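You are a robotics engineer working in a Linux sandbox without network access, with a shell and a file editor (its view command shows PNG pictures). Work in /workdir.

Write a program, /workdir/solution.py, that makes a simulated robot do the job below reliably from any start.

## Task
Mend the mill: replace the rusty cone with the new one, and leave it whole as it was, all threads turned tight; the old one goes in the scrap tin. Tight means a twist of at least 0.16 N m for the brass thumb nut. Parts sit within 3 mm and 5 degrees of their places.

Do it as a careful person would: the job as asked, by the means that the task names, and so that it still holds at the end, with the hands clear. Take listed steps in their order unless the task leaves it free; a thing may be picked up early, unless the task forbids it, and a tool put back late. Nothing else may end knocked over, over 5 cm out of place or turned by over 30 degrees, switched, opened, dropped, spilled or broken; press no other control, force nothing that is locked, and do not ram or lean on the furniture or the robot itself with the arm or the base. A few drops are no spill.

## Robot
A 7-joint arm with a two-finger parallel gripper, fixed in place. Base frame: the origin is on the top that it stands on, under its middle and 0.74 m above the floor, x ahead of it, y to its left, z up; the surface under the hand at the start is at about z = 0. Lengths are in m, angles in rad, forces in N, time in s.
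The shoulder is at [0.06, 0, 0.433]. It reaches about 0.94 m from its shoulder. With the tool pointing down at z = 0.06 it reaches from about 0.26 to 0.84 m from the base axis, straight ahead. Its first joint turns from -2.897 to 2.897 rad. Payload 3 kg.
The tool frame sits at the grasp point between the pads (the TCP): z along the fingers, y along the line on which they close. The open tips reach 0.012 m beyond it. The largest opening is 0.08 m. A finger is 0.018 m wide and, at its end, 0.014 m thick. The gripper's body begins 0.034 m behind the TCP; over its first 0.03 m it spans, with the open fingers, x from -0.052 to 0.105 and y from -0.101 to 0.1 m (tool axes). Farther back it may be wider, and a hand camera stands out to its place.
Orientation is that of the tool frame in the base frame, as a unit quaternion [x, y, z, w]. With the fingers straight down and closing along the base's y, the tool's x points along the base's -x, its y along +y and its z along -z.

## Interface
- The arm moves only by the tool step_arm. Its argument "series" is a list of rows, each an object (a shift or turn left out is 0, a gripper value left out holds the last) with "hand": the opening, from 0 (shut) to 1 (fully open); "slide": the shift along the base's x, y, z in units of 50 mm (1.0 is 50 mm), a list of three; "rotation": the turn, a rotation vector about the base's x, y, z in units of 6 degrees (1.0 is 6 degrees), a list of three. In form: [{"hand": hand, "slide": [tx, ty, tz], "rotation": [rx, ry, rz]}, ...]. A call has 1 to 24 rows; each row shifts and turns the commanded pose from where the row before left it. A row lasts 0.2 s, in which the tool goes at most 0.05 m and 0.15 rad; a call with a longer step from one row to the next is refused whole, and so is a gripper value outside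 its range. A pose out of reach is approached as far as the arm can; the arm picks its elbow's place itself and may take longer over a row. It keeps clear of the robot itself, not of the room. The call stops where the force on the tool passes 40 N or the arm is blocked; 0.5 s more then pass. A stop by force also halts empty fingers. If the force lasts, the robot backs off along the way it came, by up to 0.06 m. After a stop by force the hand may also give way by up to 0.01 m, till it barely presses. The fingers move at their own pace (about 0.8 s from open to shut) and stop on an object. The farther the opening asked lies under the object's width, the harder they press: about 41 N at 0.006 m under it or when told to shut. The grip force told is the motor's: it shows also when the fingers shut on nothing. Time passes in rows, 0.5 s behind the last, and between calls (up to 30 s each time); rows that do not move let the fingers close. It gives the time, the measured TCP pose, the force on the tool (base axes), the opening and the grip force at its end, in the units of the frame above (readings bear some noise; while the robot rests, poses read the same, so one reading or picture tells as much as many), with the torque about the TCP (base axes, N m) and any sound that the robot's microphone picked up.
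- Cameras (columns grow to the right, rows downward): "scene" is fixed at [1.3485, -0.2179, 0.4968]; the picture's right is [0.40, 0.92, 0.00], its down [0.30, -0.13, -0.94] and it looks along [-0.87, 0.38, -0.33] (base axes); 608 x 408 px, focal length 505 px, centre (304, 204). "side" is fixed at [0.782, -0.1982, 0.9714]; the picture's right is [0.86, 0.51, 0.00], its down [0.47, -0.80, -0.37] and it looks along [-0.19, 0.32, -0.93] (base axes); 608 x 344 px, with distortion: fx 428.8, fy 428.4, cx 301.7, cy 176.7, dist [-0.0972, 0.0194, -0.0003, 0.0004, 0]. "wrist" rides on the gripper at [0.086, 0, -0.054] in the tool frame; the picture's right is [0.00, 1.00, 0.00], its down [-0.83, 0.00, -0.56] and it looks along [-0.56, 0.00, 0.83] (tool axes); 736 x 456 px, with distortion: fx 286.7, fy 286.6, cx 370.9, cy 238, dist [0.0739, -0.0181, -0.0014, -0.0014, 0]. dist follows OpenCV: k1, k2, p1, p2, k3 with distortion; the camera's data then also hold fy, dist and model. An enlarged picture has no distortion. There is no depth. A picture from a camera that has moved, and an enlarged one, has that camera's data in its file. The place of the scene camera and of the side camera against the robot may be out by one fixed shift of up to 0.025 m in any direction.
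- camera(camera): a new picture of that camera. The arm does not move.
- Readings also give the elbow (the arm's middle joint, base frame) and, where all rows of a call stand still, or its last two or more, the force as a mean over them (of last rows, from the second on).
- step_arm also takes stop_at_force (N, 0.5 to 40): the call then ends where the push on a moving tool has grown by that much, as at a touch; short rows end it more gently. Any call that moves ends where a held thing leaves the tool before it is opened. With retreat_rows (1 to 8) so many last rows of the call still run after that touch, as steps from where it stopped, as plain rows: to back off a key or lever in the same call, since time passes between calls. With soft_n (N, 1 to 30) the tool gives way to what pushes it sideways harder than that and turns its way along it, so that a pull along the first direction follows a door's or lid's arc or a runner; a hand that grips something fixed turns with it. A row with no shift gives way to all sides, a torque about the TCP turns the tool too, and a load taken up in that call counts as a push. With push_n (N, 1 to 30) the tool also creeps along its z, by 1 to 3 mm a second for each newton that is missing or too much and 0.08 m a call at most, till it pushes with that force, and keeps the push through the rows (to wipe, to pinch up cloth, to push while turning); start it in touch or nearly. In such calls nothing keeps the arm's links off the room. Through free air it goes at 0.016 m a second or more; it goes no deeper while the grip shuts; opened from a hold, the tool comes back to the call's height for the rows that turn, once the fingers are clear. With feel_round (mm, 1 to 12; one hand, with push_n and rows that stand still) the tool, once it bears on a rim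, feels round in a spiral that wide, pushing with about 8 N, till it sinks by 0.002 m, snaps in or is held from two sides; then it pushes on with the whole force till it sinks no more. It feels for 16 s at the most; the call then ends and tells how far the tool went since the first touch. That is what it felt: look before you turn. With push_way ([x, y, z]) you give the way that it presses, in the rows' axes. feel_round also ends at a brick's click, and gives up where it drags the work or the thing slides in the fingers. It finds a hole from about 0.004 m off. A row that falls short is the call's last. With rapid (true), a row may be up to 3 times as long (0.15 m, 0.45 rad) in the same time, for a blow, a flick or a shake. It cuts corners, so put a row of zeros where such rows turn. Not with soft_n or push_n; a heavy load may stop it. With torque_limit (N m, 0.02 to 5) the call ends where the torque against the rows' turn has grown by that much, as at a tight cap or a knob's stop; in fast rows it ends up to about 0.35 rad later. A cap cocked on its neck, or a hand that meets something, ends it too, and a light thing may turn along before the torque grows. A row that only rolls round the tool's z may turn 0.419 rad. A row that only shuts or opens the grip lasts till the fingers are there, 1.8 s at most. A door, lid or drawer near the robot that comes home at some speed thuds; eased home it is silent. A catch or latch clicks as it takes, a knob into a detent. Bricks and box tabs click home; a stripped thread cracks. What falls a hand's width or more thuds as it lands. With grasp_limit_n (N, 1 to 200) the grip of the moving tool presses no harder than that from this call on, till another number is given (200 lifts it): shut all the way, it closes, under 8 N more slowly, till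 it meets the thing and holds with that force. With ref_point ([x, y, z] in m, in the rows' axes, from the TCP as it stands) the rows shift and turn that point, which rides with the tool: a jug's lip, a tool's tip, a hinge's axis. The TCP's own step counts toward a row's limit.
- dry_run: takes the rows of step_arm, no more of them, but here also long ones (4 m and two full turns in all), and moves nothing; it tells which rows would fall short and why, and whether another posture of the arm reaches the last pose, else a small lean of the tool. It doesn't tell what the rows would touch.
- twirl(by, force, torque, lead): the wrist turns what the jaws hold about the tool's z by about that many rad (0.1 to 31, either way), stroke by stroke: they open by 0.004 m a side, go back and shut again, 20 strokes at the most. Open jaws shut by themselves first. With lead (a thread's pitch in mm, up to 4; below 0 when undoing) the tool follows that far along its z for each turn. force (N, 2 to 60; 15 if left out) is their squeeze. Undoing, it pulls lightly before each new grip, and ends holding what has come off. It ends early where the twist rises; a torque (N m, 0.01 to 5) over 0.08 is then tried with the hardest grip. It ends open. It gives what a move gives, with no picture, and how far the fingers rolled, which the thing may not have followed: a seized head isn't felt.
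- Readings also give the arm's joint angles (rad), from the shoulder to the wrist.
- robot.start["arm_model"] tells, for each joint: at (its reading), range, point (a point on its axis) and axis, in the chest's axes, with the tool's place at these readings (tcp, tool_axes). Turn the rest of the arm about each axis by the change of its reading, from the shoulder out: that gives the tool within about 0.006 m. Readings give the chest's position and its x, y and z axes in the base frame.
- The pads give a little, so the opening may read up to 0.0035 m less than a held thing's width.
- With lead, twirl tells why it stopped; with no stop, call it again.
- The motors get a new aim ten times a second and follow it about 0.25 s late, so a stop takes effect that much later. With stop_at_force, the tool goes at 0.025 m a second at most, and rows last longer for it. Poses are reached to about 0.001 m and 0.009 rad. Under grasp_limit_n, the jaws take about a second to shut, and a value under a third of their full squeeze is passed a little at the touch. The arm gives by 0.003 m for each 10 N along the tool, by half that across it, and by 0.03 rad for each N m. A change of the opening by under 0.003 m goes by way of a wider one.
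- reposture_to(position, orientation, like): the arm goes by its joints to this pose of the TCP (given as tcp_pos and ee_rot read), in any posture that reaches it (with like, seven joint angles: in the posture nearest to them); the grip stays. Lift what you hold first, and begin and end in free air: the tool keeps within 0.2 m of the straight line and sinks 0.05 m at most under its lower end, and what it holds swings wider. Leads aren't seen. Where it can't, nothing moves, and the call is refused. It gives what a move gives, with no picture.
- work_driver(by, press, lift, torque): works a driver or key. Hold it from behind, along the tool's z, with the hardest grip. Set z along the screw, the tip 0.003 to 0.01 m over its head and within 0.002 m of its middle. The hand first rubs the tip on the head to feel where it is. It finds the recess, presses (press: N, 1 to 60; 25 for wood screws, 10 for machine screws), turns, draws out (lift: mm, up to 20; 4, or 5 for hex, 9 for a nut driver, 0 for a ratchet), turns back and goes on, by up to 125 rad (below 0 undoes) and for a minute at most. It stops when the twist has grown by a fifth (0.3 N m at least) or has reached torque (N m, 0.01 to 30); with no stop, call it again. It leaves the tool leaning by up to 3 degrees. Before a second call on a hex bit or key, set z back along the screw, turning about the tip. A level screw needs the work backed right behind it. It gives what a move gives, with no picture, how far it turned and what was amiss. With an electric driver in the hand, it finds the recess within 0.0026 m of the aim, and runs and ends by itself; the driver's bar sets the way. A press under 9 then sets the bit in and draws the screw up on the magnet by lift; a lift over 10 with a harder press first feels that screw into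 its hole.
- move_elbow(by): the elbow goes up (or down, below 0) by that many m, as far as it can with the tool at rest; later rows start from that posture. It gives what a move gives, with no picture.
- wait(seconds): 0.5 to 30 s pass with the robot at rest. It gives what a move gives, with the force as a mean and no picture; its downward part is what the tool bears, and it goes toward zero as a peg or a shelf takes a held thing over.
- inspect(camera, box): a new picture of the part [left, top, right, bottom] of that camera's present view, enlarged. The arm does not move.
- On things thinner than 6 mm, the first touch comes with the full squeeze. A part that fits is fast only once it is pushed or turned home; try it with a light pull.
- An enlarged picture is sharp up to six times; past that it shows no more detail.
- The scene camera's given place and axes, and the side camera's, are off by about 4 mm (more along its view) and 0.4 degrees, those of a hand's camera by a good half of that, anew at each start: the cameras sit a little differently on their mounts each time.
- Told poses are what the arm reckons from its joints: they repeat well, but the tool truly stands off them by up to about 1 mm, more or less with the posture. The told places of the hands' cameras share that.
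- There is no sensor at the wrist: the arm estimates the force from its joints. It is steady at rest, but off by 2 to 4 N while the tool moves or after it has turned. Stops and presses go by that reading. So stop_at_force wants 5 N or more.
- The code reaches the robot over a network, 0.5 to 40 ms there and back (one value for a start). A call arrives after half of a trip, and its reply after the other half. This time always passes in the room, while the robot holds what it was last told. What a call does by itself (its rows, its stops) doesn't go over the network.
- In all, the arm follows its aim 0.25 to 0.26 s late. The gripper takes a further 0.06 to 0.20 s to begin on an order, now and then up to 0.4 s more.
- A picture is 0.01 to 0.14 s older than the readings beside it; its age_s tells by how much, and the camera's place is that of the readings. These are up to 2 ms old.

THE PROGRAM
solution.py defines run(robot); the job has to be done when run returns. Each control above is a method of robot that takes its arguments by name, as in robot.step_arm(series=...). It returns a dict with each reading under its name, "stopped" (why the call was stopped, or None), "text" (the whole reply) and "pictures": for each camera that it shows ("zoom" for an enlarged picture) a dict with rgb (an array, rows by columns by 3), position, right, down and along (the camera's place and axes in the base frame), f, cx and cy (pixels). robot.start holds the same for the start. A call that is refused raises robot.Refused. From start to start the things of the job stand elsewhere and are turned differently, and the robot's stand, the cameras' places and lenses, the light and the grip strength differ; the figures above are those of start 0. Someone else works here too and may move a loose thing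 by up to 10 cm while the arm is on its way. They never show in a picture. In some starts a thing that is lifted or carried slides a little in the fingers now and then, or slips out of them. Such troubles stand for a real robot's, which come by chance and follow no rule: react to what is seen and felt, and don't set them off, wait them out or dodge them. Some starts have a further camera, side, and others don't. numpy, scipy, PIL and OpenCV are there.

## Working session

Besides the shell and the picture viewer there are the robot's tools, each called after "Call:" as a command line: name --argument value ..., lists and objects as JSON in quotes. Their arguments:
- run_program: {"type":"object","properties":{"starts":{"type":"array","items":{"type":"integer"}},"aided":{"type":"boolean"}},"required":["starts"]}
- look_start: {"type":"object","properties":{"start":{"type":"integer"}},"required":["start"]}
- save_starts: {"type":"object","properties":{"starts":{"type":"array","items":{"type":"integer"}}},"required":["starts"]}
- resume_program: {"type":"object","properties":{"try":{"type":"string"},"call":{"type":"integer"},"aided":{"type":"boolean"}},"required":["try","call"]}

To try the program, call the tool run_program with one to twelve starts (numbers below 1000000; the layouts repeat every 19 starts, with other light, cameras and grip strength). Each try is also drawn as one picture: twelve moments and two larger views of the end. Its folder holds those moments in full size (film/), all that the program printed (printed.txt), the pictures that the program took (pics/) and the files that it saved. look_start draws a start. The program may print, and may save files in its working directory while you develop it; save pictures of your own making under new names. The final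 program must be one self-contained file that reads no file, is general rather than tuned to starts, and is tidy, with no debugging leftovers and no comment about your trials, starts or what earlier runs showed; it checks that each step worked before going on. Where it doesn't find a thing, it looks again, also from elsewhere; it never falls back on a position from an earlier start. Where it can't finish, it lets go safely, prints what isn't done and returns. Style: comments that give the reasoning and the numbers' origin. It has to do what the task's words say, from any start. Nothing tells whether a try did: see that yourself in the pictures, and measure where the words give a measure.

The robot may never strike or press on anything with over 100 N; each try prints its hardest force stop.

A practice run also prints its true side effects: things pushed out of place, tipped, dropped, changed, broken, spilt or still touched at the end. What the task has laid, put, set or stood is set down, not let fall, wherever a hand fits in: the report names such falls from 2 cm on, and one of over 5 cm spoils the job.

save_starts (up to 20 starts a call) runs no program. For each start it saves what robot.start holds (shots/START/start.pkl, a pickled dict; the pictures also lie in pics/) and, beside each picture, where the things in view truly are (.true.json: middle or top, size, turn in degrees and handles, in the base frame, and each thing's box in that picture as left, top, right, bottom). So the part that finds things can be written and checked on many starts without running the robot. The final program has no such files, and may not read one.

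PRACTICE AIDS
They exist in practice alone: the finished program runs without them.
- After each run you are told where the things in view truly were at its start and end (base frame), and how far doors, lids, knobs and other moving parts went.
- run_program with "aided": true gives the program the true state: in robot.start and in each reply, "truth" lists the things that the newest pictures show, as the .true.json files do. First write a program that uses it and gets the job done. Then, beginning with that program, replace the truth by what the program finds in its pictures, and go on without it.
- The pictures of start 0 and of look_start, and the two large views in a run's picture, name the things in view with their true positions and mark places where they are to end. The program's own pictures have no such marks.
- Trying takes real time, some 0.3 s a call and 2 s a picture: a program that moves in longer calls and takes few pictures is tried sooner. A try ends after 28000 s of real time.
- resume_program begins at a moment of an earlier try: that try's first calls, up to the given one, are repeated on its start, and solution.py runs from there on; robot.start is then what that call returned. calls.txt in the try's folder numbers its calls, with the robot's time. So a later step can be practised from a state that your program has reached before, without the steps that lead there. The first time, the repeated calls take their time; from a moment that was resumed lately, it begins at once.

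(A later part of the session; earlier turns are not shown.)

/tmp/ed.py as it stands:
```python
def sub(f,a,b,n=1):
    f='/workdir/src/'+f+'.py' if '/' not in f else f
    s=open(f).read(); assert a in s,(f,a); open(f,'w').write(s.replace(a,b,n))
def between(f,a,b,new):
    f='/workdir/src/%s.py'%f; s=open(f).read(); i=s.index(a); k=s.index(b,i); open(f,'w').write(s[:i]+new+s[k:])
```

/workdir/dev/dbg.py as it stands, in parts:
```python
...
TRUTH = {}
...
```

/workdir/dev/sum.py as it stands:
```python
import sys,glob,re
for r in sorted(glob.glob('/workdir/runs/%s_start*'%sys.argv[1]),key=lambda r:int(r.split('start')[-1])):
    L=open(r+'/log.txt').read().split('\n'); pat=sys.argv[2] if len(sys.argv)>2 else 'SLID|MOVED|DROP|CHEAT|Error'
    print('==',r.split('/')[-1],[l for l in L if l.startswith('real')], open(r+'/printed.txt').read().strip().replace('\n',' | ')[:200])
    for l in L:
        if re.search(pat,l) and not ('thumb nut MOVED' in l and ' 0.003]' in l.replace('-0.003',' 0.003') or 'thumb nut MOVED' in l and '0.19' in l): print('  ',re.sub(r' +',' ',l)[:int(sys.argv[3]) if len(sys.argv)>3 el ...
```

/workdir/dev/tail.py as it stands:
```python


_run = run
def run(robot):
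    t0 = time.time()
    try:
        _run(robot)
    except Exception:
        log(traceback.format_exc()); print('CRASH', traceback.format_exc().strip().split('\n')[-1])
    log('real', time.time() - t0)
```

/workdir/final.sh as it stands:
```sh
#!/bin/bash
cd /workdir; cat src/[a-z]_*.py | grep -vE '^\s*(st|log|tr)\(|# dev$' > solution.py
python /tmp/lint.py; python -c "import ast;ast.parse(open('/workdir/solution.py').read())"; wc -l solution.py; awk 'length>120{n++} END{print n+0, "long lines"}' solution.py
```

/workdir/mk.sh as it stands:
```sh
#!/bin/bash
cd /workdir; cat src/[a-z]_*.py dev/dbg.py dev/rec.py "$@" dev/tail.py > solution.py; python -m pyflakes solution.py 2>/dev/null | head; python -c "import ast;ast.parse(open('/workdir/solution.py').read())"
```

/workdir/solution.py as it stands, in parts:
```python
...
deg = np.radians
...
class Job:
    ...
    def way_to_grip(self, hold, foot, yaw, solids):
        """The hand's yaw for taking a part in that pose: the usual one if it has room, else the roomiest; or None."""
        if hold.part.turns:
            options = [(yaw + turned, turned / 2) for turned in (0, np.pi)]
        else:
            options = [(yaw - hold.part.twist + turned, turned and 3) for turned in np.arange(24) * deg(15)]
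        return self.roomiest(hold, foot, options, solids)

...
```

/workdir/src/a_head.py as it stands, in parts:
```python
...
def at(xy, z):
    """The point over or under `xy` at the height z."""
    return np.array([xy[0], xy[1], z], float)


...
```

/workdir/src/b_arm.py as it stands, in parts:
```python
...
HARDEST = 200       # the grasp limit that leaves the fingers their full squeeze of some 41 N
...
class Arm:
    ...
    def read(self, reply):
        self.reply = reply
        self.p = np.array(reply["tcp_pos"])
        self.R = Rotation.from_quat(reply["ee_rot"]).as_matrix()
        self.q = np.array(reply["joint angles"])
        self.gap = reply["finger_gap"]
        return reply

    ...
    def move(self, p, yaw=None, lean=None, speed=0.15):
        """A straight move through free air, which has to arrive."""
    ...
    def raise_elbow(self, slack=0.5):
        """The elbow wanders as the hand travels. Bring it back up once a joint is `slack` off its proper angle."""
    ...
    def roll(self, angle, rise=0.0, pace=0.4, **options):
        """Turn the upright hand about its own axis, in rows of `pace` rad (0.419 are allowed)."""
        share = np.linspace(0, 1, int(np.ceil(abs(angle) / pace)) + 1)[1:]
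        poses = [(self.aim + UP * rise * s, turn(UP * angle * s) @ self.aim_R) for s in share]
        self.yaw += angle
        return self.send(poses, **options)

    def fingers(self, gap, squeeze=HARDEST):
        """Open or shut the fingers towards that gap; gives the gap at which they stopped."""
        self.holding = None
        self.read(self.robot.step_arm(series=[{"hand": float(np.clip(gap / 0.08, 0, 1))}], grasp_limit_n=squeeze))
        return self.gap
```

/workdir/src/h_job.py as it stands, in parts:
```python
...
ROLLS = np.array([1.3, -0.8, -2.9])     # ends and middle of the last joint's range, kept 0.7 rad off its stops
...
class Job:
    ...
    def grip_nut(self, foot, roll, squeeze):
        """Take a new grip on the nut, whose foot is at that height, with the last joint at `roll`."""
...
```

Call:
run_program --starts '[93,95,97,99,100,101,102,103,104,105,106,108]' --aided true

```text
start 93: the program ran to its end; ended at 700 s after 395 calls; force stops 0; side effects: none; picture: runs/049_start93/film.png
truly, at the start (base frame, m): new cone middle [0.495, 0.493, 0.045], turned -76.0 degrees; brass hopper middle [0.339, 0.438, 0.117], turned 45.0 degrees; hopper lid middle [0.339, 0.438, 0.146], turned 45.0 degrees; mill crank middle [0.364, 0.463, 0.176], turned 45.0 degrees; brass thumb nut middle [0.339, 0.438, 0.182], turned 45.0 degrees; scrap top [0.521, 0.719, 0.004], turned 49.0 degrees
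truly, at the end (base frame, m): new cone middle [0.339, 0.438, 0.128], turned -45.0 degrees; brass hopper middle [0.339, 0.438, 0.117], turned 47.0 degrees; hopper lid middle [0.34, 0.438, 0.146], turned 45.0 degrees; mill crank middle [0.364, 0.463, 0.176], turned 45.0 degrees; brass thumb nut middle [0.339, 0.438, 0.182], turned -134.0 degrees; rusty cone middle [0.508, 0.699, 0.049], turned -77.0 degrees; scrap top [0.521, 0.719, 0.004], turned 49.0 degrees; poppy mill leaflet middle [0.149, 0.593, 0.133], turned 44.0 degrees
The mill is mended, its nut is tight, and the rusty cone is in the tin.

start 95: the program ran to its end; ended at 665 s after 380 calls; force stops 0; side effects: none; picture: runs/049_start95/film.png
truly, at the start (base frame, m): new cone middle [0.715, 0.081, 0.045], turned -3.0 degrees; brass hopper middle [0.55, 0.12, 0.117], turned 0.0 degrees; hopper lid middle [0.55, 0.12, 0.146], turned 0.0 degrees; mill crank middle [0.585, 0.12, 0.176], turned 0.0 degrees; brass thumb nut middle [0.55, 0.12, 0.182], turned 0.0 degrees; scrap top [0.792, 0.193, 0.004], turned 0.0 degrees
truly, at the end (base frame, m): new cone middle [0.55, 0.119, 0.128], turned 0.0 degrees; brass hopper middle [0.55, 0.119, 0.117], turned 5.0 degrees; hopper lid middle [0.55, 0.12, 0.146], turned 0.0 degrees; mill crank middle [0.585, 0.12, 0.176], turned 0.0 degrees; brass thumb nut middle [0.55, 0.12, 0.182], turned -180.0 degrees; rusty cone middle [0.767, 0.187, 0.049], turned 95.0 degrees; scrap top [0.792, 0.193, 0.004], turned 0.0 degrees; poppy mill leaflet middle [0.635, 0.398, 0.133], turned 0.0 degrees; scrap tin middle [0.792, 0.193, 0.015], turned 0.0 degrees
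The mill is mended, its nut is tight, and the rusty cone is in the tin.

start 97: the program ran to its end; ended at 699 s after 399 calls; force stops 0; side effects: none; picture: runs/049_start97/film.png
truly, at the start (base frame, m): new cone middle [0.648, 0.04, 0.045], turned 80.0 degrees; brass hopper middle [0.5, 0.12, 0.117], turned 0.0 degrees; hopper lid middle [0.5, 0.12, 0.146], turned 0.0 degrees; mill crank middle [0.535, 0.12, 0.176], turned 0.0 degrees; brass thumb nut middle [0.5, 0.12, 0.182], turned 0.0 degrees; scrap top [0.711, 0.179, 0.004], turned 83.0 degrees
truly, at the end (base frame, m): new cone middle [0.5, 0.12, 0.128], turned 90.0 degrees; brass hopper middle [0.5, 0.12, 0.117], turned 1.0 degrees; hopper lid middle [0.5, 0.12, 0.146], turned 0.0 degrees; mill crank middle [0.535, 0.12, 0.176], turned 0.0 degrees; brass thumb nut middle [0.5, 0.12, 0.182], turned 61.0 degrees; rusty cone middle [0.713, 0.178, 0.049], turned -179.0 degrees; scrap top [0.711, 0.179, 0.004], turned 83.0 degrees; scrap tin middle [0.711, 0.179, 0.015], turned 83.0 degrees; poppy mill leaflet middle [0.496, 0.46, 0.133], turned -1.0 degrees
The mill is mended, its nut is tight, and the rusty cone is in the tin.

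start 99: the program ran to its end; ended at 744 s after 421 calls; force stops 0; side effects: none; picture: runs/049_start99/film.png
truly, at the start (base frame, m): new cone middle [0.759, 0.1, 0.045], turned -28.0 degrees; brass hopper middle [0.55, 0.12, 0.117], turned 0.0 degrees; hopper lid middle [0.55, 0.12, 0.146], turned 0.0 degrees; mill crank middle [0.585, 0.12, 0.176], turned 0.0 degrees; brass thumb nut middle [0.55, 0.12, 0.182], turned 0.0 degrees; scrap top [0.804, -0.015, 0.004], turned -9.0 degrees
truly, at the end (base frame, m): new cone middle [0.55, 0.12, 0.128], turned -1.0 degrees; brass hopper middle [0.55, 0.119, 0.117], turned 0.0 degrees; hopper lid middle [0.55, 0.12, 0.146], turned -1.0 degrees; mill crank middle [0.585, 0.119, 0.176], turned -1.0 degrees; brass thumb nut middle [0.55, 0.12, 0.182], turned 164.0 degrees; rusty cone middle [0.805, -0.017, 0.049], turned -23.0 degrees; scrap top [0.804, -0.015, 0.004], turned -9.0 degrees; poppy mill leaflet middle [0.525, 0.379, 0.133], turned -13.0 degrees; scrap tin middle [0.804, -0.015, 0.015], turned -9.0 degrees
looking for the tin
the lid slipped out of the fingers
looking for the lid
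The mill is mended, its nut is tight, and the rusty cone is in the tin.

start 100: the program ran to its end; ended at 723 s after 396 calls; force stops 0; side effects: none; picture: runs/049_start100/film.png
truly, at the start (base frame, m): new cone middle [0.319, 0.415, 0.045], turned -80.0 degrees; brass hopper middle [0.198, 0.368, 0.117], turned 45.0 degrees; hopper lid middle [0.198, 0.368, 0.146], turned 45.0 degrees; mill crank middle [0.223, 0.393, 0.176], turned 45.0 degrees; brass thumb nut middle [0.198, 0.368, 0.182], turned 45.0 degrees; scrap top [0.399, 0.552, 0.004], turned -55.0 degrees; poppy mill leaflet middle [-0.061, 0.467, 0.133], turned 38.0 degrees
truly, at the end (base frame, m): new cone middle [0.198, 0.367, 0.128], turned -47.0 degrees; brass hopper middle [0.198, 0.367, 0.117], turned 46.0 degrees; hopper lid middle [0.198, 0.368, 0.146], turned 47.0 degrees; mill crank middle [0.223, 0.392, 0.176], turned 43.0 degrees; brass thumb nut middle [0.198, 0.368, 0.182], turned 103.0 degrees; rusty cone middle [0.398, 0.551, 0.049], turned -135.0 degrees; scrap top [0.399, 0.552, 0.004], turned -55.0 degrees; poppy mill leaflet middle [-0.061, 0.467, 0.133], turned 38.0 degrees; scrap tin middle [0.399, 0.552, 0.015], turned -55.0 degrees
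The mill is mended, its nut is tight, and the rusty cone is in the tin.

start 101: the program ran to its end; ended at 689 s after 389 calls; force stops 0; side effects: none; picture: runs/049_start101/film.png
truly, at the start (base frame, m): new cone middle [-0.01, -0.521, 0.045], turned -85.0 degrees; brass hopper middle [0.12, -0.35, 0.117], turned -90.0 degrees; hopper lid middle [0.12, -0.35, 0.146], turned -90.0 degrees; mill crank middle [0.12, -0.385, 0.176], turned -90.0 degrees; brass thumb nut middle [0.12, -0.35, 0.182], turned -90.0 degrees; scrap top [0.168, -0.705, 0.004], turned -59.0 degrees
truly, at the end (base frame, m): new cone middle [0.12, -0.35, 0.128], turned -179.0 degrees; brass hopper middle [0.12, -0.35, 0.117], turned -89.0 degrees; hopper lid middle [0.121, -0.35, 0.146], turned -89.0 degrees; mill crank middle [0.121, -0.385, 0.176], turned -89.0 degrees; brass thumb nut middle [0.12, -0.35, 0.182], turned -30.0 degrees; rusty cone middle [0.166, -0.705, 0.049], turned 85.0 degrees; scrap top [0.168, -0.705, 0.004], turned -59.0 degrees; poppy mill leaflet middle [0.466, -0.438, 0.133], turned -92.0 degrees
The mill is mended, its nut is tight, and the rusty cone is in the tin.

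start 102: the program ran to its end; ended at 678 s after 377 calls; force stops 0; side effects: none; picture: runs/049_start102/film.png
truly, at the start (base frame, m): new cone middle [0.155, 0.497, 0.045], turned -72.0 degrees; brass hopper middle [0.233, 0.403, 0.117], turned 45.0 degrees; hopper lid middle [0.233, 0.403, 0.146], turned 45.0 degrees; mill crank middle [0.258, 0.428, 0.176], turned 45.0 degrees; brass thumb nut middle [0.233, 0.403, 0.182], turned 45.0 degrees; scrap top [0.367, 0.623, 0.004], turned 176.0 degrees; poppy mill leaflet middle [0.064, 0.68, 0.133], turned 48.0 degrees
truly, at the end (base frame, m): new cone middle [0.233, 0.403, 0.128], turned -45.0 degrees; brass hopper middle [0.233, 0.403, 0.117], turned 46.0 degrees; hopper lid middle [0.234, 0.403, 0.146], turned 45.0 degrees; mill crank middle [0.258, 0.428, 0.176], turned 45.0 degrees; brass thumb nut middle [0.233, 0.403, 0.182], turned -135.0 degrees; rusty cone middle [0.366, 0.621, 0.049], turned -130.0 degrees; scrap top [0.367, 0.623, 0.004], turned 176.0 degrees; poppy mill leaflet middle [0.064, 0.68, 0.133], turned 48.0 degrees; scrap tin middle [0.367, 0.623, 0.015], turned 176.0 degrees
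The mill is mended, its nut is tight, and the rusty cone is in the tin.

start 103: the program ran to its end; ended at 670 s after 378 calls; force stops 0; side effects: none; picture: runs/049_start103/film.png
truly, at the start (base frame, m): new cone middle [0.606, -0.322, 0.045], turned 109.0 degrees; brass hopper middle [0.403, -0.233, 0.117], turned -45.0 degrees; hopper lid middle [0.403, -0.233, 0.146], turned -45.0 degrees; mill crank middle [0.428, -0.258, 0.176], turned -45.0 degrees; brass thumb nut middle [0.403, -0.233, 0.182], turned -45.0 degrees; scrap top [0.616, -0.498, 0.004], turned -23.0 degrees; poppy mill leaflet middle [0.594, -0.103, 0.133], turned -43.0 degrees
truly, at the end (base frame, m): new cone middle [0.403, -0.234, 0.128], turned 45.0 degrees; brass hopper middle [0.403, -0.233, 0.117], turned -43.0 degrees; hopper lid middle [0.403, -0.233, 0.146], turned -45.0 degrees; mill crank middle [0.428, -0.258, 0.176], turned -45.0 degrees; brass thumb nut middle [0.403, -0.233, 0.182], turned 16.0 degrees; rusty cone middle [0.615, -0.496, 0.049], turned 4.0 degrees; scrap top [0.616, -0.498, 0.004], turned -23.0 degrees; poppy mill leaflet middle [0.594, -0.103, 0.133], turned -43.0 degrees
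The mill is mended, its nut is tight, and the rusty cone is in the tin.

start 104: the program ran to its end; ended at 660 s after 375 calls; force stops 0; side effects: none; picture: runs/049_start104/film.png
truly, at the start (base frame, m): new cone middle [0.689, 0.082, 0.045], turned 46.0 degrees; brass hopper middle [0.55, 0.12, 0.117], turned 0.0 degrees; hopper lid middle [0.55, 0.12, 0.146], turned 0.0 degrees; mill crank middle [0.585, 0.12, 0.176], turned 0.0 degrees; brass thumb nut middle [0.55, 0.12, 0.182], turned 0.0 degrees; scrap top [0.835, 0.056, 0.004], turned -71.0 degrees
truly, at the end (base frame, m): new cone middle [0.55, 0.12, 0.128], turned -1.0 degrees; brass hopper middle [0.55, 0.12, 0.117], turned 0.0 degrees; hopper lid middle [0.55, 0.12, 0.146], turned -1.0 degrees; mill crank middle [0.585, 0.119, 0.176], turned -1.0 degrees; brass thumb nut middle [0.55, 0.12, 0.182], turned -180.0 degrees; rusty cone middle [0.811, 0.054, 0.049], turned 102.0 degrees; scrap top [0.835, 0.056, 0.004], turned -71.0 degrees; poppy mill leaflet middle [0.55, 0.369, 0.133], turned -14.0 degrees; scrap tin middle [0.835, 0.056, 0.015], turned -71.0 degrees
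The mill is mended, its nut is tight, and the rusty cone is in the tin.

start 105: the program ran to its end; ended at 681 s after 400 calls; force stops 1, the hardest at 40 N; side effects: none; picture: runs/049_start105/film.png
truly, at the start (base frame, m): new cone middle [0.431, -0.2, 0.045], turned -54.0 degrees; brass hopper middle [0.332, -0.233, 0.117], turned -45.0 degrees; hopper lid middle [0.332, -0.233, 0.146], turned -45.0 degrees; mill crank middle [0.357, -0.258, 0.176], turned -45.0 degrees; brass thumb nut middle [0.332, -0.233, 0.182], turned -45.0 degrees; scrap top [0.47, -0.395, 0.004], turned 133.0 degrees; poppy mill leaflet middle [0.594, -0.127, 0.133], turned -53.0 degrees
truly, at the end (base frame, m): new cone middle [0.332, -0.233, 0.128], turned -135.0 degrees; brass hopper middle [0.332, -0.233, 0.117], turned -45.0 degrees; hopper lid middle [0.332, -0.233, 0.146], turned -45.0 degrees; mill crank middle [0.357, -0.258, 0.176], turned -45.0 degrees; brass thumb nut middle [0.332, -0.233, 0.182], turned 15.0 degrees; rusty cone middle [0.468, -0.394, 0.049], turned 122.0 degrees; scrap top [0.47, -0.395, 0.004], turned 133.0 degrees; poppy mill leaflet middle [0.594, -0.127, 0.133], turned -53.0 degrees; scrap tin middle [0.47, -0.395, 0.015], turned 133.0 degrees
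The mill is mended, its nut is tight, and the rusty cone is in the tin.

start 106: the program ran to its end; ended at 716 s after 404 calls; force stops 0; side effects: none; picture: runs/049_start106/film.png
truly, at the start (base frame, m): new cone middle [0.432, 0.011, 0.045], turned -58.0 degrees; brass hopper middle [0.45, 0.12, 0.117], turned 0.0 degrees; hopper lid middle [0.45, 0.12, 0.146], turned 0.0 degrees; mill crank middle [0.485, 0.12, 0.176], turned 0.0 degrees; brass thumb nut middle [0.45, 0.12, 0.182], turned 0.0 degrees; scrap top [0.698, 0.007, 0.004], turned -39.0 degrees; poppy mill leaflet middle [0.431, 0.338, 0.133], turned -12.0 degrees
truly, at the end (base frame, m): new cone middle [0.45, 0.12, 0.128], turned -90.0 degrees; brass hopper middle [0.45, 0.119, 0.117], turned 1.0 degrees; hopper lid middle [0.45, 0.12, 0.146], turned 0.0 degrees; mill crank middle [0.485, 0.12, 0.176], turned 0.0 degrees; brass thumb nut middle [0.45, 0.12, 0.182], turned -179.0 degrees; rusty cone middle [0.696, 0.005, 0.049], turned 137.0 degrees; scrap top [0.698, 0.007, 0.004], turned -39.0 degrees; poppy mill leaflet middle [0.431, 0.338, 0.133], turned -12.0 degrees; scrap tin middle [0.698, 0.007, 0.015], turned -39.0 degrees
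The mill is mended, its nut is tight, and the rusty cone is in the tin.

start 108: the program ran to its end; ended at 720 s after 393 calls; force stops 0; side effects: none; picture: runs/049_start108/film.png
truly, at the start (base frame, m): new cone middle [0.347, 0.303, 0.045], turned 107.0 degrees; brass hopper middle [0.198, 0.368, 0.117], turned 45.0 degrees; hopper lid middle [0.198, 0.368, 0.146], turned 45.0 degrees; mill crank middle [0.223, 0.393, 0.176], turned 45.0 degrees; brass thumb nut middle [0.198, 0.368, 0.182], turned 45.0 degrees; scrap top [0.334, 0.502, 0.004], turned 45.0 degrees
truly, at the end (base frame, m): new cone middle [0.198, 0.368, 0.128], turned 135.0 degrees; brass hopper middle [0.198, 0.368, 0.117], turned 47.0 degrees; hopper lid middle [0.198, 0.368, 0.146], turned 30.0 degrees; mill crank middle [0.223, 0.393, 0.176], turned 45.0 degrees; brass thumb nut middle [0.198, 0.368, 0.182], turned -135.0 degrees; rusty cone middle [0.323, 0.478, 0.049], turned -64.0 degrees; scrap top [0.334, 0.502, 0.004], turned 45.0 degrees; poppy mill leaflet middle [0.11, 0.568, 0.133], turned 38.0 degrees; scrap tin middle [0.334, 0.502, 0.015], turned 45.0 degrees
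The mill is mended, its nut is tight, and the rusty cone is in the tin.
```

```bash
cd /workdir; python dev/sum.py 049 'STOP|Error|touched|width|shove  |pose ' 150
```

```text
== 049_start93 ['real 487.9575915336609'] The mill is mended, its nut is tight, and the rusty cone is in the tin.
== 049_start95 ['real 469.66044330596924'] The mill is mended, its nut is tight, and the rusty cone is in the tin.
== 049_start97 ['real 470.01249408721924'] The mill is mended, its nut is tight, and the rusty cone is in the tin.
== 049_start99 ['real 538.1079185009003'] looking for the tin | the lid slipped out of the fingers | looking for the lid | The mill is mended, its nut is tight, and the rusty cone is in the tin.
    pose tin [ 0.8023 -0.0184 0. ] tilt 0
    STOP stopped in row 3: the held thing left the tool; the commanded pose is now the measured one | tcp [0.4005 0.1798 0.2178] t 226.6 gap 0.0 in carry
    pose lid [ 0.3947 0.1805 -0.001 ] tilt 0
== 049_start100 ['real 486.57426953315735'] The mill is mended, its nut is tight, and the rusty cone is in the tin.
== 049_start101 ['real 485.27761936187744'] The mill is mended, its nut is tight, and the rusty cone is in the tin.
== 049_start102 ['real 463.29162979125977'] The mill is mended, its nut is tight, and the rusty cone is in the tin.
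== 049_start103 ['real 443.4472556114197'] The mill is mended, its nut is tight, and the rusty cone is in the tin.
== 049_start104 ['real 468.3307840824127'] The mill is mended, its nut is tight, and the rusty cone is in the tin.
== 049_start105 ['real 469.0595200061798'] The mill is mended, its nut is tight, and the rusty cone is in the tin.
    STOP stopped in row 6: the force on the tool passed its limit at 40 N (the readings are from after the stop); the commanded pose is now the measured 
== 049_start106 ['real 498.2771546840668'] The mill is mended, its nut is tight, and the rusty cone is in the tin.
== 049_start108 ['real 476.38209652900696'] The mill is mended, its nut is tight, and the rusty cone is in the tin.
```

```bash
cd /workdir && grep -B7 -A5 "STOP" runs/049_start105/log.txt | sed 's/np.float64//g; s/  */ /g' | cut -c1-260; echo; grep -n "lid" runs/049_start108/log.txt | sed 's/np.float64//g; s/  */ /g' | cut -c1-150
```

```text
 best yaw nut [ 0.032 -0.785]
 # brass thumb nut HELD [ 0.0003 -0.0002 0.0065] yaw 61 tilt 0 t 518.5
lower [ 0.3326 -0.2334 0.1964] yaw -44.7 F [-0.1, 0.0, 0.5] gap 0.0288 q [-0.7 0. -0. 2.9 -0. 0.3 0.1] t 532.4 stopped in row 3: the force on the tool changed by as much a
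 above seat 0.0004
 # brass thumb nut free [ 0.332 -0.233 0.19 ] yaw 16 tilt 0 t 533.3
 # brass thumb nut MOVED [ 0.332 -0.233 0.187] by [ 0. 0. -0.003] yaw 13 tilt 0 t 560.8 tcp [ 0.3318 -0.2336 0.1931] gap 0.0295
 # brass thumb nut MOVED [ 0.332 -0.233 0.184] by [ 0. 0. -0.003] yaw 128 tilt 0 t 603.3 tcp [ 0.3322 -0.2333 0.19 ] gap 0.0291
 STOP stopped in row 6: the force on the tool passed its limit at 40 N (the readings are from after the stop); the commanded pose is now the measured one | tcp [ 0.3323 -0.233 0.1873] t 643.7 gap 0.0295 in run run run g screw_on roll send
top [ 0.3325 -0.2337 0.2022] yaw 45.0 F [0.3, 0.0, 0.2] gap 0.0223 q [-0.5 -0. -0.2 2.9 -0. 0.3 -1.5] t 653.5 stopped in row 3: the force on the tool changed by as much a
 above seat -0.0003 nut
screw_on -> None t 654.2 real 456
tighten [ 0.332 -0.233 0.1879] yaw 125.2 F [1.0, -0.7, -0.2] gap 0.0295 q [-0.4 0. -0.3 2.9 0. 0.2 -2.9] t 659.5 stopped in row 2: the torque grew by the amount asked; the c
 TRUE mill crank [0.357, -0.258, 0.176] -45.0 3 [0.154, 0.197]

29: best yaw lid [0.031 4.451]
30:pick lid -> True t 227.2 real 157
31: best yaw lid [0.043 3.665]
33: # hopper lid HELD [0.0002 0.0002 0.0119] yaw 150 tilt 0 t 229.8
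34: # hopper lid free [0.528 0.458 0.012] yaw -15 tilt 0 t 243.9
72: best yaw lid [0.043 3.664]
73: check lid moved [ 0.4 -0.2] err [ 0.9 -0.5] yaw err 0.0 share 1.00
74: check lid moved [-0. -0.] err [ 0.9 -0.6] yaw err 0.0 share 1.00
75:pick lid -> True t 436.4 real 286
76: best yaw lid [0.021 4.451]
77: # hopper lid HELD [ 0.0003 -0.0009 0.012 ] yaw 135 tilt 0 t 439.8
84: # hopper lid free [0.198 0.367 0.146] yaw 30 tilt 0 t 462.2
86: above seat -0.0003 lid
```

```bash
cd /workdir && python - <<'E'
import sys; sys.path.insert(0,'/tmp')
from ed import *
sub('h_job','''            options = [(yaw - hold.part.twist + turned, turned and 3) for turned in np.arange(24) * deg(15)]
''','''            cost = 8 if hold.part.twist else 3      # taken again as it was before, it can go back turned as it was
            options = [(yaw - hold.part.twist + turned, turned and cost) for turned in np.arange(24) * deg(15)]
''')
E
./final.sh | tail -2; cp solution.py bak/final1.py; cp -r src bak/src8; grep -nE "truth|open\(|pickle|\b(st|log|tr)\(" solution.py
```

```text
1796 solution.py
0 long lines
934:    log, green = np.log(rgb + 8), rgb[..., 1] - 200
```

Call:
run_program --starts '[200,201,202,203,204,205,206,207,208,209,210,211]'

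```text
start 200: the program ran to its end; ended at 685 s after 395 calls; force stops 0; side effects: none; picture: runs/050_start200/film.png
truly, at the start (base frame, m): new cone middle [0.431, -0.2, 0.045], turned -54.0 degrees; brass hopper middle [0.332, -0.233, 0.117], turned -45.0 degrees; hopper lid middle [0.332, -0.233, 0.146], turned -45.0 degrees; mill crank middle [0.357, -0.258, 0.176], turned -45.0 degrees; brass thumb nut middle [0.332, -0.233, 0.182], turned -45.0 degrees; scrap top [0.47, -0.395, 0.004], turned 133.0 degrees; poppy mill leaflet middle [0.594, -0.127, 0.133], turned -53.0 degrees
truly, at the end (base frame, m): new cone middle [0.332, -0.234, 0.128], turned -134.0 degrees; brass hopper middle [0.332, -0.234, 0.117], turned -45.0 degrees; hopper lid middle [0.332, -0.234, 0.146], turned -45.0 degrees; mill crank middle [0.357, -0.258, 0.176], turned -44.0 degrees; brass thumb nut middle [0.332, -0.233, 0.182], turned 15.0 degrees; rusty cone middle [0.468, -0.394, 0.049], turned 122.0 degrees; scrap top [0.47, -0.395, 0.004], turned 133.0 degrees; poppy mill leaflet middle [0.594, -0.127, 0.133], turned -53.0 degrees; scrap tin middle [0.47, -0.395, 0.015], turned 133.0 degrees
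The mill is mended, its nut is tight, and the rusty cone is in the tin.

start 201: the program ran to its end; ended at 696 s after 384 calls; force stops 0; side effects: none; picture: runs/050_start201/film.png
truly, at the start (base frame, m): new cone middle [0.432, 0.011, 0.045], turned -58.0 degrees; brass hopper middle [0.45, 0.12, 0.117], turned 0.0 degrees; hopper lid middle [0.45, 0.12, 0.146], turned 0.0 degrees; mill crank middle [0.485, 0.12, 0.176], turned 0.0 degrees; brass thumb nut middle [0.45, 0.12, 0.182], turned 0.0 degrees; scrap top [0.698, 0.007, 0.004], turned -39.0 degrees
truly, at the end (base frame, m): new cone middle [0.45, 0.12, 0.128], turned -91.0 degrees; brass hopper middle [0.45, 0.119, 0.117], turned 1.0 degrees; hopper lid middle [0.45, 0.119, 0.146], turned 0.0 degrees; mill crank middle [0.485, 0.119, 0.176], turned -1.0 degrees; brass thumb nut middle [0.45, 0.12, 0.182], turned 179.0 degrees; rusty cone middle [0.696, 0.006, 0.049], turned 93.0 degrees; scrap top [0.698, 0.007, 0.004], turned -39.0 degrees; poppy mill leaflet middle [0.431, 0.338, 0.133], turned -12.0 degrees; scrap tin middle [0.698, 0.007, 0.015], turned -39.0 degrees
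The mill is mended, its nut is tight, and the rusty cone is in the tin.

start 202: the program ran to its end; ended at 678 s after 392 calls; force stops 0; side effects: none; picture: runs/050_start202/film.png
truly, at the start (base frame, m): new cone middle [0.498, 0.441, 0.045], turned -77.0 degrees; brass hopper middle [0.445, 0.262, 0.117], turned 45.0 degrees; hopper lid middle [0.445, 0.262, 0.146], turned 45.0 degrees; mill crank middle [0.47, 0.287, 0.176], turned 45.0 degrees; brass thumb nut middle [0.445, 0.262, 0.182], turned 45.0 degrees; scrap top [0.651, 0.377, 0.004], turned 155.0 degrees
truly, at the end (base frame, m): new cone middle [0.446, 0.262, 0.128], turned -45.0 degrees; brass hopper middle [0.445, 0.261, 0.117], turned 46.0 degrees; hopper lid middle [0.445, 0.262, 0.146], turned 45.0 degrees; mill crank middle [0.471, 0.287, 0.176], turned 45.0 degrees; brass thumb nut middle [0.445, 0.262, 0.182], turned -106.0 degrees; rusty cone middle [0.65, 0.377, 0.049], turned -161.0 degrees; scrap top [0.651, 0.377, 0.004], turned 155.0 degrees; poppy mill leaflet middle [0.288, 0.483, 0.133], turned 52.0 degrees; scrap tin middle [0.651, 0.377, 0.015], turned 155.0 degrees
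The mill is mended, its nut is tight, and the rusty cone is in the tin.

start 203: the program ran to its end; ended at 706 s after 393 calls; force stops 0; side effects: none; picture: runs/050_start203/film.png
truly, at the start (base frame, m): new cone middle [0.347, 0.303, 0.045], turned 107.0 degrees; brass hopper middle [0.198, 0.368, 0.117], turned 45.0 degrees; hopper lid middle [0.198, 0.368, 0.146], turned 45.0 degrees; mill crank middle [0.223, 0.393, 0.176], turned 45.0 degrees; brass thumb nut middle [0.198, 0.368, 0.182], turned 45.0 degrees; scrap top [0.334, 0.502, 0.004], turned 45.0 degrees
truly, at the end (base frame, m): new cone middle [0.198, 0.368, 0.128], turned 136.0 degrees; brass hopper middle [0.198, 0.368, 0.117], turned 47.0 degrees; hopper lid middle [0.198, 0.368, 0.146], turned 45.0 degrees; mill crank middle [0.222, 0.393, 0.176], turned 46.0 degrees; brass thumb nut middle [0.198, 0.368, 0.182], turned -138.0 degrees; rusty cone middle [0.325, 0.481, 0.049], turned 152.0 degrees; scrap top [0.334, 0.502, 0.004], turned 45.0 degrees; poppy mill leaflet middle [0.11, 0.568, 0.133], turned 38.0 degrees; scrap tin middle [0.334, 0.502, 0.015], turned 45.0 degrees
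The mill is mended, its nut is tight, and the rusty cone is in the tin.

start 204: the program ran to its end; ended at 798 s after 461 calls; force stops 0; side effects: none; picture: runs/050_start204/film.png
truly, at the start (base frame, m): new cone middle [0.386, 0.532, 0.045], turned 54.0 degrees; brass hopper middle [0.304, 0.403, 0.117], turned 45.0 degrees; hopper lid middle [0.304, 0.403, 0.146], turned 45.0 degrees; mill crank middle [0.329, 0.428, 0.176], turned 45.0 degrees; brass thumb nut middle [0.304, 0.403, 0.182], turned 45.0 degrees; scrap top [0.502, 0.625, 0.004], turned -63.0 degrees
truly, at the end (base frame, m): new cone middle [0.304, 0.403, 0.128], turned 45.0 degrees; brass hopper middle [0.304, 0.403, 0.117], turned 47.0 degrees; hopper lid middle [0.304, 0.403, 0.146], turned 45.0 degrees; mill crank middle [0.329, 0.428, 0.176], turned 45.0 degrees; brass thumb nut middle [0.304, 0.403, 0.182], turned -134.0 degrees; rusty cone middle [0.504, 0.625, 0.049], turned 66.0 degrees; scrap top [0.502, 0.625, 0.004], turned -63.0 degrees; poppy mill leaflet middle [0.094, 0.626, 0.133], turned 49.0 degrees
the lid did not seat
The mill is mended, its nut is tight, and the rusty cone is in the tin.

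start 205: the program ran to its end; ended at 687 s after 398 calls; force stops 0; side effects: none; picture: runs/050_start205/film.png
truly, at the start (base frame, m): new cone middle [0.512, 0.266, 0.045], turned 125.0 degrees; brass hopper middle [0.375, 0.332, 0.117], turned 45.0 degrees; hopper lid middle [0.375, 0.332, 0.146], turned 45.0 degrees; mill crank middle [0.399, 0.357, 0.176], turned 45.0 degrees; brass thumb nut middle [0.375, 0.332, 0.182], turned 45.0 degrees; scrap top [0.547, 0.458, 0.004], turned -23.0 degrees; poppy mill leaflet middle [0.1, 0.448, 0.133], turned 29.0 degrees
truly, at the end (base frame, m): new cone middle [0.375, 0.332, 0.128], turned 134.0 degrees; brass hopper middle [0.374, 0.332, 0.117], turned 46.0 degrees; hopper lid middle [0.375, 0.332, 0.146], turned 45.0 degrees; mill crank middle [0.4, 0.357, 0.176], turned 44.0 degrees; brass thumb nut middle [0.375, 0.332, 0.182], turned 106.0 degrees; rusty cone middle [0.547, 0.457, 0.049], turned -150.0 degrees; scrap top [0.547, 0.458, 0.004], turned -23.0 degrees; poppy mill leaflet middle [0.1, 0.448, 0.133], turned 29.0 degrees; scrap tin middle [0.547, 0.458, 0.015], turned -23.0 degrees
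The mill is mended, its nut is tight, and the rusty cone is in the tin.

start 206: the program ran to its end; ended at 697 s after 399 calls; force stops 0; side effects: none; picture: runs/050_start206/film.png
truly, at the start (base frame, m): new cone middle [0.428, 0.548, 0.045], turned -124.0 degrees; brass hopper middle [0.375, 0.332, 0.117], turned 45.0 degrees; hopper lid middle [0.375, 0.332, 0.146], turned 45.0 degrees; mill crank middle [0.4, 0.357, 0.176], turned 45.0 degrees; brass thumb nut middle [0.375, 0.332, 0.182], turned 45.0 degrees; scrap top [0.551, 0.499, 0.004], turned -45.0 degrees
truly, at the end (base frame, m): new cone middle [0.375, 0.332, 0.128], turned -135.0 degrees; brass hopper middle [0.375, 0.332, 0.117], turned 46.0 degrees; hopper lid middle [0.375, 0.332, 0.146], turned 45.0 degrees; mill crank middle [0.4, 0.357, 0.176], turned 45.0 degrees; brass thumb nut middle [0.375, 0.332, 0.182], turned 107.0 degrees; rusty cone middle [0.551, 0.498, 0.049], turned -149.0 degrees; scrap top [0.551, 0.499, 0.004], turned -45.0 degrees; poppy mill leaflet middle [0.253, 0.628, 0.133], turned 56.0 degrees; scrap tin middle [0.551, 0.499, 0.015], turned -45.0 degrees
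The mill is mended, its nut is tight, and the rusty cone is in the tin.

start 207: the program ran to its end; ended at 678 s after 383 calls; force stops 0; side effects: none; picture: runs/050_start207/film.png
truly, at the start (base frame, m): new cone middle [0.495, 0.493, 0.045], turned -76.0 degrees; brass hopper middle [0.339, 0.438, 0.117], turned 45.0 degrees; hopper lid middle [0.339, 0.438, 0.146], turned 45.0 degrees; mill crank middle [0.364, 0.463, 0.176], turned 45.0 degrees; brass thumb nut middle [0.339, 0.438, 0.182], turned 45.0 degrees; scrap top [0.521, 0.719, 0.004], turned 49.0 degrees
truly, at the end (base frame, m): new cone middle [0.34, 0.438, 0.128], turned -45.0 degrees; brass hopper middle [0.339, 0.438, 0.117], turned 46.0 degrees; hopper lid middle [0.34, 0.439, 0.146], turned 45.0 degrees; mill crank middle [0.364, 0.463, 0.176], turned 45.0 degrees; brass thumb nut middle [0.339, 0.438, 0.182], turned -134.0 degrees; rusty cone middle [0.51, 0.698, 0.049], turned -77.0 degrees; scrap top [0.521, 0.719, 0.004], turned 49.0 degrees; poppy mill leaflet middle [0.149, 0.593, 0.133], turned 44.0 degrees
The mill is mended, its nut is tight, and the rusty cone is in the tin.

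start 208: the program ran to its end; ended at 679 s after 379 calls; force stops 0; side effects: none; picture: runs/050_start208/film.png
truly, at the start (base frame, m): new cone middle [0.318, 0.576, 0.045], turned -136.0 degrees; brass hopper middle [0.269, 0.438, 0.117], turned 45.0 degrees; hopper lid middle [0.269, 0.438, 0.146], turned 45.0 degrees; mill crank middle [0.293, 0.463, 0.176], turned 45.0 degrees; brass thumb nut middle [0.269, 0.438, 0.182], turned 45.0 degrees; scrap top [0.48, 0.582, 0.004], turned 36.0 degrees
truly, at the end (base frame, m): new cone middle [0.269, 0.438, 0.128], turned -135.0 degrees; brass hopper middle [0.269, 0.438, 0.117], turned 46.0 degrees; hopper lid middle [0.268, 0.438, 0.146], turned 45.0 degrees; mill crank middle [0.293, 0.463, 0.176], turned 45.0 degrees; brass thumb nut middle [0.269, 0.438, 0.182], turned -135.0 degrees; rusty cone middle [0.479, 0.581, 0.049], turned 141.0 degrees; scrap top [0.48, 0.582, 0.004], turned 36.0 degrees; poppy mill leaflet middle [0.148, 0.626, 0.133], turned 52.0 degrees; scrap tin middle [0.48, 0.582, 0.015], turned 36.0 degrees
The mill is mended, its nut is tight, and the rusty cone is in the tin.

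start 209: the program ran to its end; ended at 681 s after 386 calls; force stops 0; side effects: none; picture: runs/050_start209/film.png
truly, at the start (base frame, m): new cone middle [0.715, 0.081, 0.045], turned -3.0 degrees; brass hopper middle [0.55, 0.12, 0.117], turned 0.0 degrees; hopper lid middle [0.55, 0.12, 0.146], turned 0.0 degrees; mill crank middle [0.585, 0.12, 0.176], turned 0.0 degrees; brass thumb nut middle [0.55, 0.12, 0.182], turned 0.0 degrees; scrap top [0.792, 0.193, 0.004], turned 0.0 degrees; poppy mill leaflet middle [0.635, 0.398, 0.133], turned 0.0 degrees
truly, at the end (base frame, m): new cone middle [0.55, 0.12, 0.128], turned 0.0 degrees; brass hopper middle [0.55, 0.119, 0.117], turned 1.0 degrees; hopper lid middle [0.55, 0.119, 0.146], turned 0.0 degrees; mill crank middle [0.585, 0.12, 0.176], turned 0.0 degrees; brass thumb nut middle [0.55, 0.12, 0.182], turned -179.0 degrees; rusty cone middle [0.768, 0.185, 0.049], turned 95.0 degrees; scrap top [0.792, 0.193, 0.004], turned 0.0 degrees; poppy mill leaflet middle [0.635, 0.398, 0.133], turned 0.0 degrees; scrap tin middle [0.792, 0.193, 0.015], turned 0.0 degrees
The mill is mended, its nut is tight, and the rusty cone is in the tin.

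start 210: the program ran to its end; ended at 724 s after 418 calls; force stops 0; side effects: none; picture: runs/050_start210/film.png
truly, at the start (base frame, m): new cone middle [0.686, 0.104, 0.045], turned 143.0 degrees; brass hopper middle [0.5, 0.12, 0.117], turned 0.0 degrees; hopper lid middle [0.5, 0.12, 0.146], turned 0.0 degrees; mill crank middle [0.535, 0.12, 0.176], turned 0.0 degrees; brass thumb nut middle [0.5, 0.12, 0.182], turned 0.0 degrees; scrap top [0.748, 0.241, 0.004], turned 4.0 degrees; poppy mill leaflet middle [0.383, 0.38, 0.133], turned 8.0 degrees
truly, at the end (base frame, m): new cone middle [0.5, 0.12, 0.128], turned 91.0 degrees; brass hopper middle [0.5, 0.12, 0.117], turned 0.0 degrees; hopper lid middle [0.5, 0.12, 0.146], turned 0.0 degrees; mill crank middle [0.535, 0.12, 0.176], turned 1.0 degrees; brass thumb nut middle [0.5, 0.12, 0.182], turned -179.0 degrees; rusty cone middle [0.747, 0.24, 0.049], turned -63.0 degrees; scrap top [0.748, 0.241, 0.004], turned 4.0 degrees; poppy mill leaflet middle [0.383, 0.38, 0.133], turned 8.0 degrees; scrap tin middle [0.748, 0.241, 0.015], turned 4.0 degrees
the lid slipped out of the fingers
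looking for the lid
The mill is mended, its nut is tight, and the rusty cone is in the tin.

start 211: the program ran to its end; ended at 694 s after 388 calls; force stops 0; side effects: none; picture: runs/050_start211/film.png
truly, at the start (base frame, m): new cone middle [0.648, 0.04, 0.045], turned 80.0 degrees; brass hopper middle [0.5, 0.12, 0.117], turned 0.0 degrees; hopper lid middle [0.5, 0.12, 0.146], turned 0.0 degrees; mill crank middle [0.535, 0.12, 0.176], turned 0.0 degrees; brass thumb nut middle [0.5, 0.12, 0.182], turned 0.0 degrees; scrap top [0.711, 0.179, 0.004], turned 83.0 degrees; poppy mill leaflet middle [0.496, 0.46, 0.133], turned -1.0 degrees
truly, at the end (base frame, m): new cone middle [0.5, 0.12, 0.128], turned 91.0 degrees; brass hopper middle [0.5, 0.12, 0.117], turned 1.0 degrees; hopper lid middle [0.5, 0.12, 0.146], turned 0.0 degrees; mill crank middle [0.535, 0.121, 0.176], turned 1.0 degrees; brass thumb nut middle [0.5, 0.12, 0.182], turned -179.0 degrees; rusty cone middle [0.71, 0.177, 0.049], turned -178.0 degrees; scrap top [0.711, 0.179, 0.004], turned 83.0 degrees; scrap tin middle [0.711, 0.179, 0.015], turned 83.0 degrees; poppy mill leaflet middle [0.496, 0.46, 0.133], turned -1.0 degrees
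The mill is mended, its nut is tight, and the rusty cone is in the tin.
```

View /workdir/runs/050_start204/film.png

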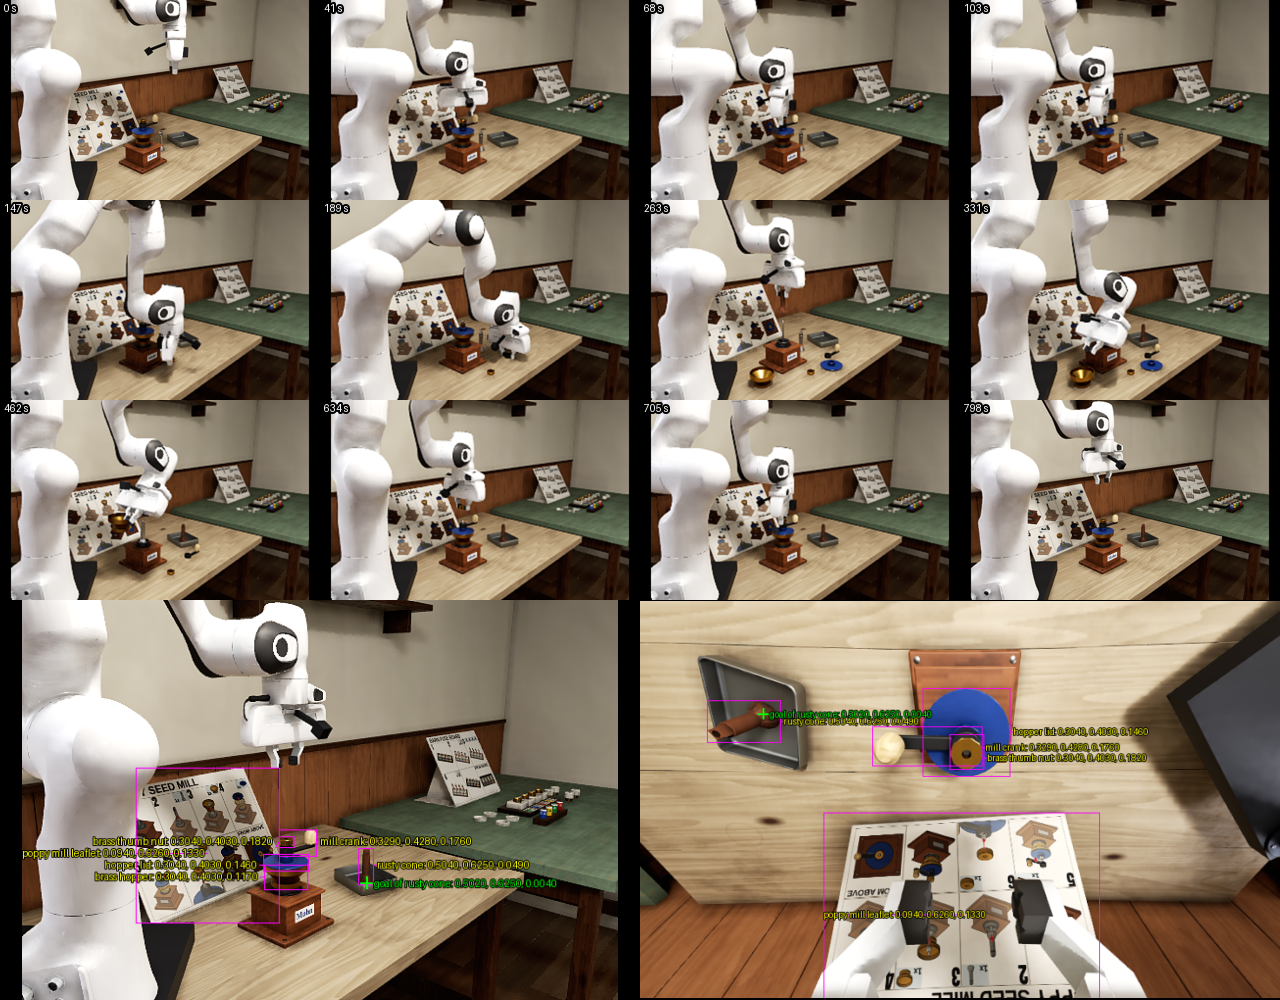

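```bash
cd /workdir; tail -3 runs/050_start211/calls.txt; for r in 043 045 049; do echo "$r: slips $(cat runs/${r}_start*/printed.txt | grep -c slipped)  slides $(cat runs/${r}_start*/log.txt | grep -c SLID) searches $(cat runs/${r}_start*/printed.txt | grep -c looking)"; for d in runs/${r}_start*; do echo -n "${d##*start}:$(grep -c slipped $d/printed.txt)/$(grep -c SLID $d/log.txt) "; done; echo; done; grep -h "rolled" runs/049_start*/log.txt | sed 's/np.float64//g; s/  */ /g' | awk '{printf "%.3f/%s ", $2, $5}'
```

```text
386 690.8 s step_arm
387 691.7 s step_arm
388 694.2 s step_arm
043: slips 9  slides 10 searches 13
57:0/0 58:0/0 59:0/2 60:3/4 61:0/0 62:3/1 63:0/2 64:1/1 65:0/0 66:0/0 67:0/0 68:2/0 
045: slips 4  slides 12 searches 4
69:0/0 70:2/2 71:0/0 72:0/3 73:0/1 74:0/1 75:0/1 76:0/2 81:1/1 85:0/1 87:0/0 89:1/0 
049: slips 1  slides 8 searches 2
100:0/0 101:0/2 102:0/0 103:0/0 104:0/0 105:0/0 106:0/0 108:0/0 93:0/0 95:0/3 97:0/0 99:1/3 
0.028/-0.14] 0.247/-0.29] 0.006/0.25] 0.003/0.0] 0.127/-0.2] 0.127/-0.11] 0.011/-0.05] 0.005/-0.08] 0.028/-0.16] 0.012/0.01] 0.006/-0.16] 0.010/-0.2] 0.048/-0.2] 0.052/-0.12] 0.199/0.01] 0.195/-0.29] -0.007/-0.25] 0.006/0.07] 0.006/0.05] 0.014/0.1] 0.020/-0.24] 0.026/-0.01] 0.116/0.11] 0.301/-0.17] 
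```

```bash
cd /workdir && cat > dev/e28.py <<'E'

def _run0(robot):
    j = Job(robot); a = j.arm; robot.camera(camera='wrist'); t = TRUTH['brass thumb nut']
    j.mill = at(t['centre'], 0); j.mill_yaw = deg(TRUTH['mill crank']['yaw'])
    a.fingers(0.045); a.move(at(j.mill, 0.23)); a.raise_elbow()
    j.grip_nut(0.174, ROLLS[2] + 0.9, HARDEST); out = []
    for i in range(34):
        a.roll(0.012 if i < 22 else 0.05); r = a.read(robot.wait(seconds=0.5))
        out.append(r['wrist_torque'][2])
    print('torque z while undoing', np.round(out, 2).tolist(), 'peak over free running %.2f' % np.abs(np.array(out) - np.median(out[-6:])).max())
E
./mk.sh dev/e28.py; for s in 211 204 207; do tail -1 runs/050_start$s/calls.txt; done
```

```text
388 694.2 s step_arm
461 798.4 s step_arm
383 678.2 s step_arm
```

Call:
resume_program --try "runs/050_start211" --call 388 --aided true

```text
start 211: the program ran to its end; ended at 761 s after 76 calls; force stops 0; side effects: pm nut is still touched; picture: runs/051_start211/film.png
truly, at the start (base frame, m): new cone middle [0.648, 0.04, 0.045], turned 80.0 degrees; brass hopper middle [0.5, 0.12, 0.117], turned 0.0 degrees; hopper lid middle [0.5, 0.12, 0.146], turned 0.0 degrees; mill crank middle [0.535, 0.12, 0.176], turned 0.0 degrees; brass thumb nut middle [0.5, 0.12, 0.182], turned 0.0 degrees; scrap top [0.711, 0.179, 0.004], turned 83.0 degrees; poppy mill leaflet middle [0.496, 0.46, 0.133], turned -1.0 degrees
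truly, at the end (base frame, m): new cone middle [0.5, 0.12, 0.128], turned 91.0 degrees; brass hopper middle [0.5, 0.12, 0.117], turned 1.0 degrees; hopper lid middle [0.5, 0.12, 0.146], turned 0.0 degrees; mill crank middle [0.535, 0.121, 0.176], turned 1.0 degrees; brass thumb nut middle [0.5, 0.12, 0.182], turned -130.0 degrees; rusty cone middle [0.71, 0.177, 0.049], turned -178.0 degrees; scrap top [0.711, 0.179, 0.004], turned 83.0 degrees; scrap tin middle [0.711, 0.179, 0.015], turned 83.0 degrees; poppy mill leaflet middle [0.496, 0.46, 0.133], turned -1.0 degrees
torque z while undoing [-0.21, -0.25, -0.29, -0.2, -0.25, -0.26, -0.25, -0.26, -0.25, -0.19, -0.26, -0.25, -0.24, -0.27, -0.25, -0.21, -0.21, -0.18, -0.17, -0.17, -0.06, -0.13, -0.05, 0.01, 0.04, 0.03, 0.0, -0.03, -0.12, 0.02, -0.01, -0.1, -0.02, -0.03] peak over free running 0.26
```

Call:
resume_program --try "runs/050_start207" --call 383 --aided true

```text
start 207: the program ran to its end; ended at 745 s after 76 calls; force stops 0; side effects: pm nut is still touched; picture: runs/052_start207/film.png
truly, at the start (base frame, m): new cone middle [0.495, 0.493, 0.045], turned -76.0 degrees; brass hopper middle [0.339, 0.438, 0.117], turned 45.0 degrees; hopper lid middle [0.339, 0.438, 0.146], turned 45.0 degrees; mill crank middle [0.364, 0.463, 0.176], turned 45.0 degrees; brass thumb nut middle [0.339, 0.438, 0.182], turned 45.0 degrees; scrap top [0.521, 0.719, 0.004], turned 49.0 degrees
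truly, at the end (base frame, m): new cone middle [0.34, 0.438, 0.128], turned -45.0 degrees; brass hopper middle [0.339, 0.438, 0.117], turned 46.0 degrees; hopper lid middle [0.34, 0.439, 0.146], turned 45.0 degrees; mill crank middle [0.364, 0.463, 0.176], turned 45.0 degrees; brass thumb nut middle [0.339, 0.438, 0.182], turned -86.0 degrees; rusty cone middle [0.51, 0.698, 0.049], turned -77.0 degrees; scrap top [0.521, 0.719, 0.004], turned 49.0 degrees; poppy mill leaflet middle [0.149, 0.593, 0.133], turned 44.0 degrees; scrap tin middle [0.521, 0.719, 0.015], turned 49.0 degrees
torque z while undoing [-0.24, -0.3, -0.35, -0.19, -0.17, -0.2, -0.16, -0.15, -0.17, -0.24, -0.23, -0.15, -0.16, -0.14, -0.27, -0.23, -0.23, -0.27, -0.18, -0.28, -0.17, -0.28, -0.06, -0.12, -0.04, 0.05, 0.0, 0.01, -0.07, 0.03, -0.02, -0.07, -0.06, 0.02] peak over free running 0.31
```

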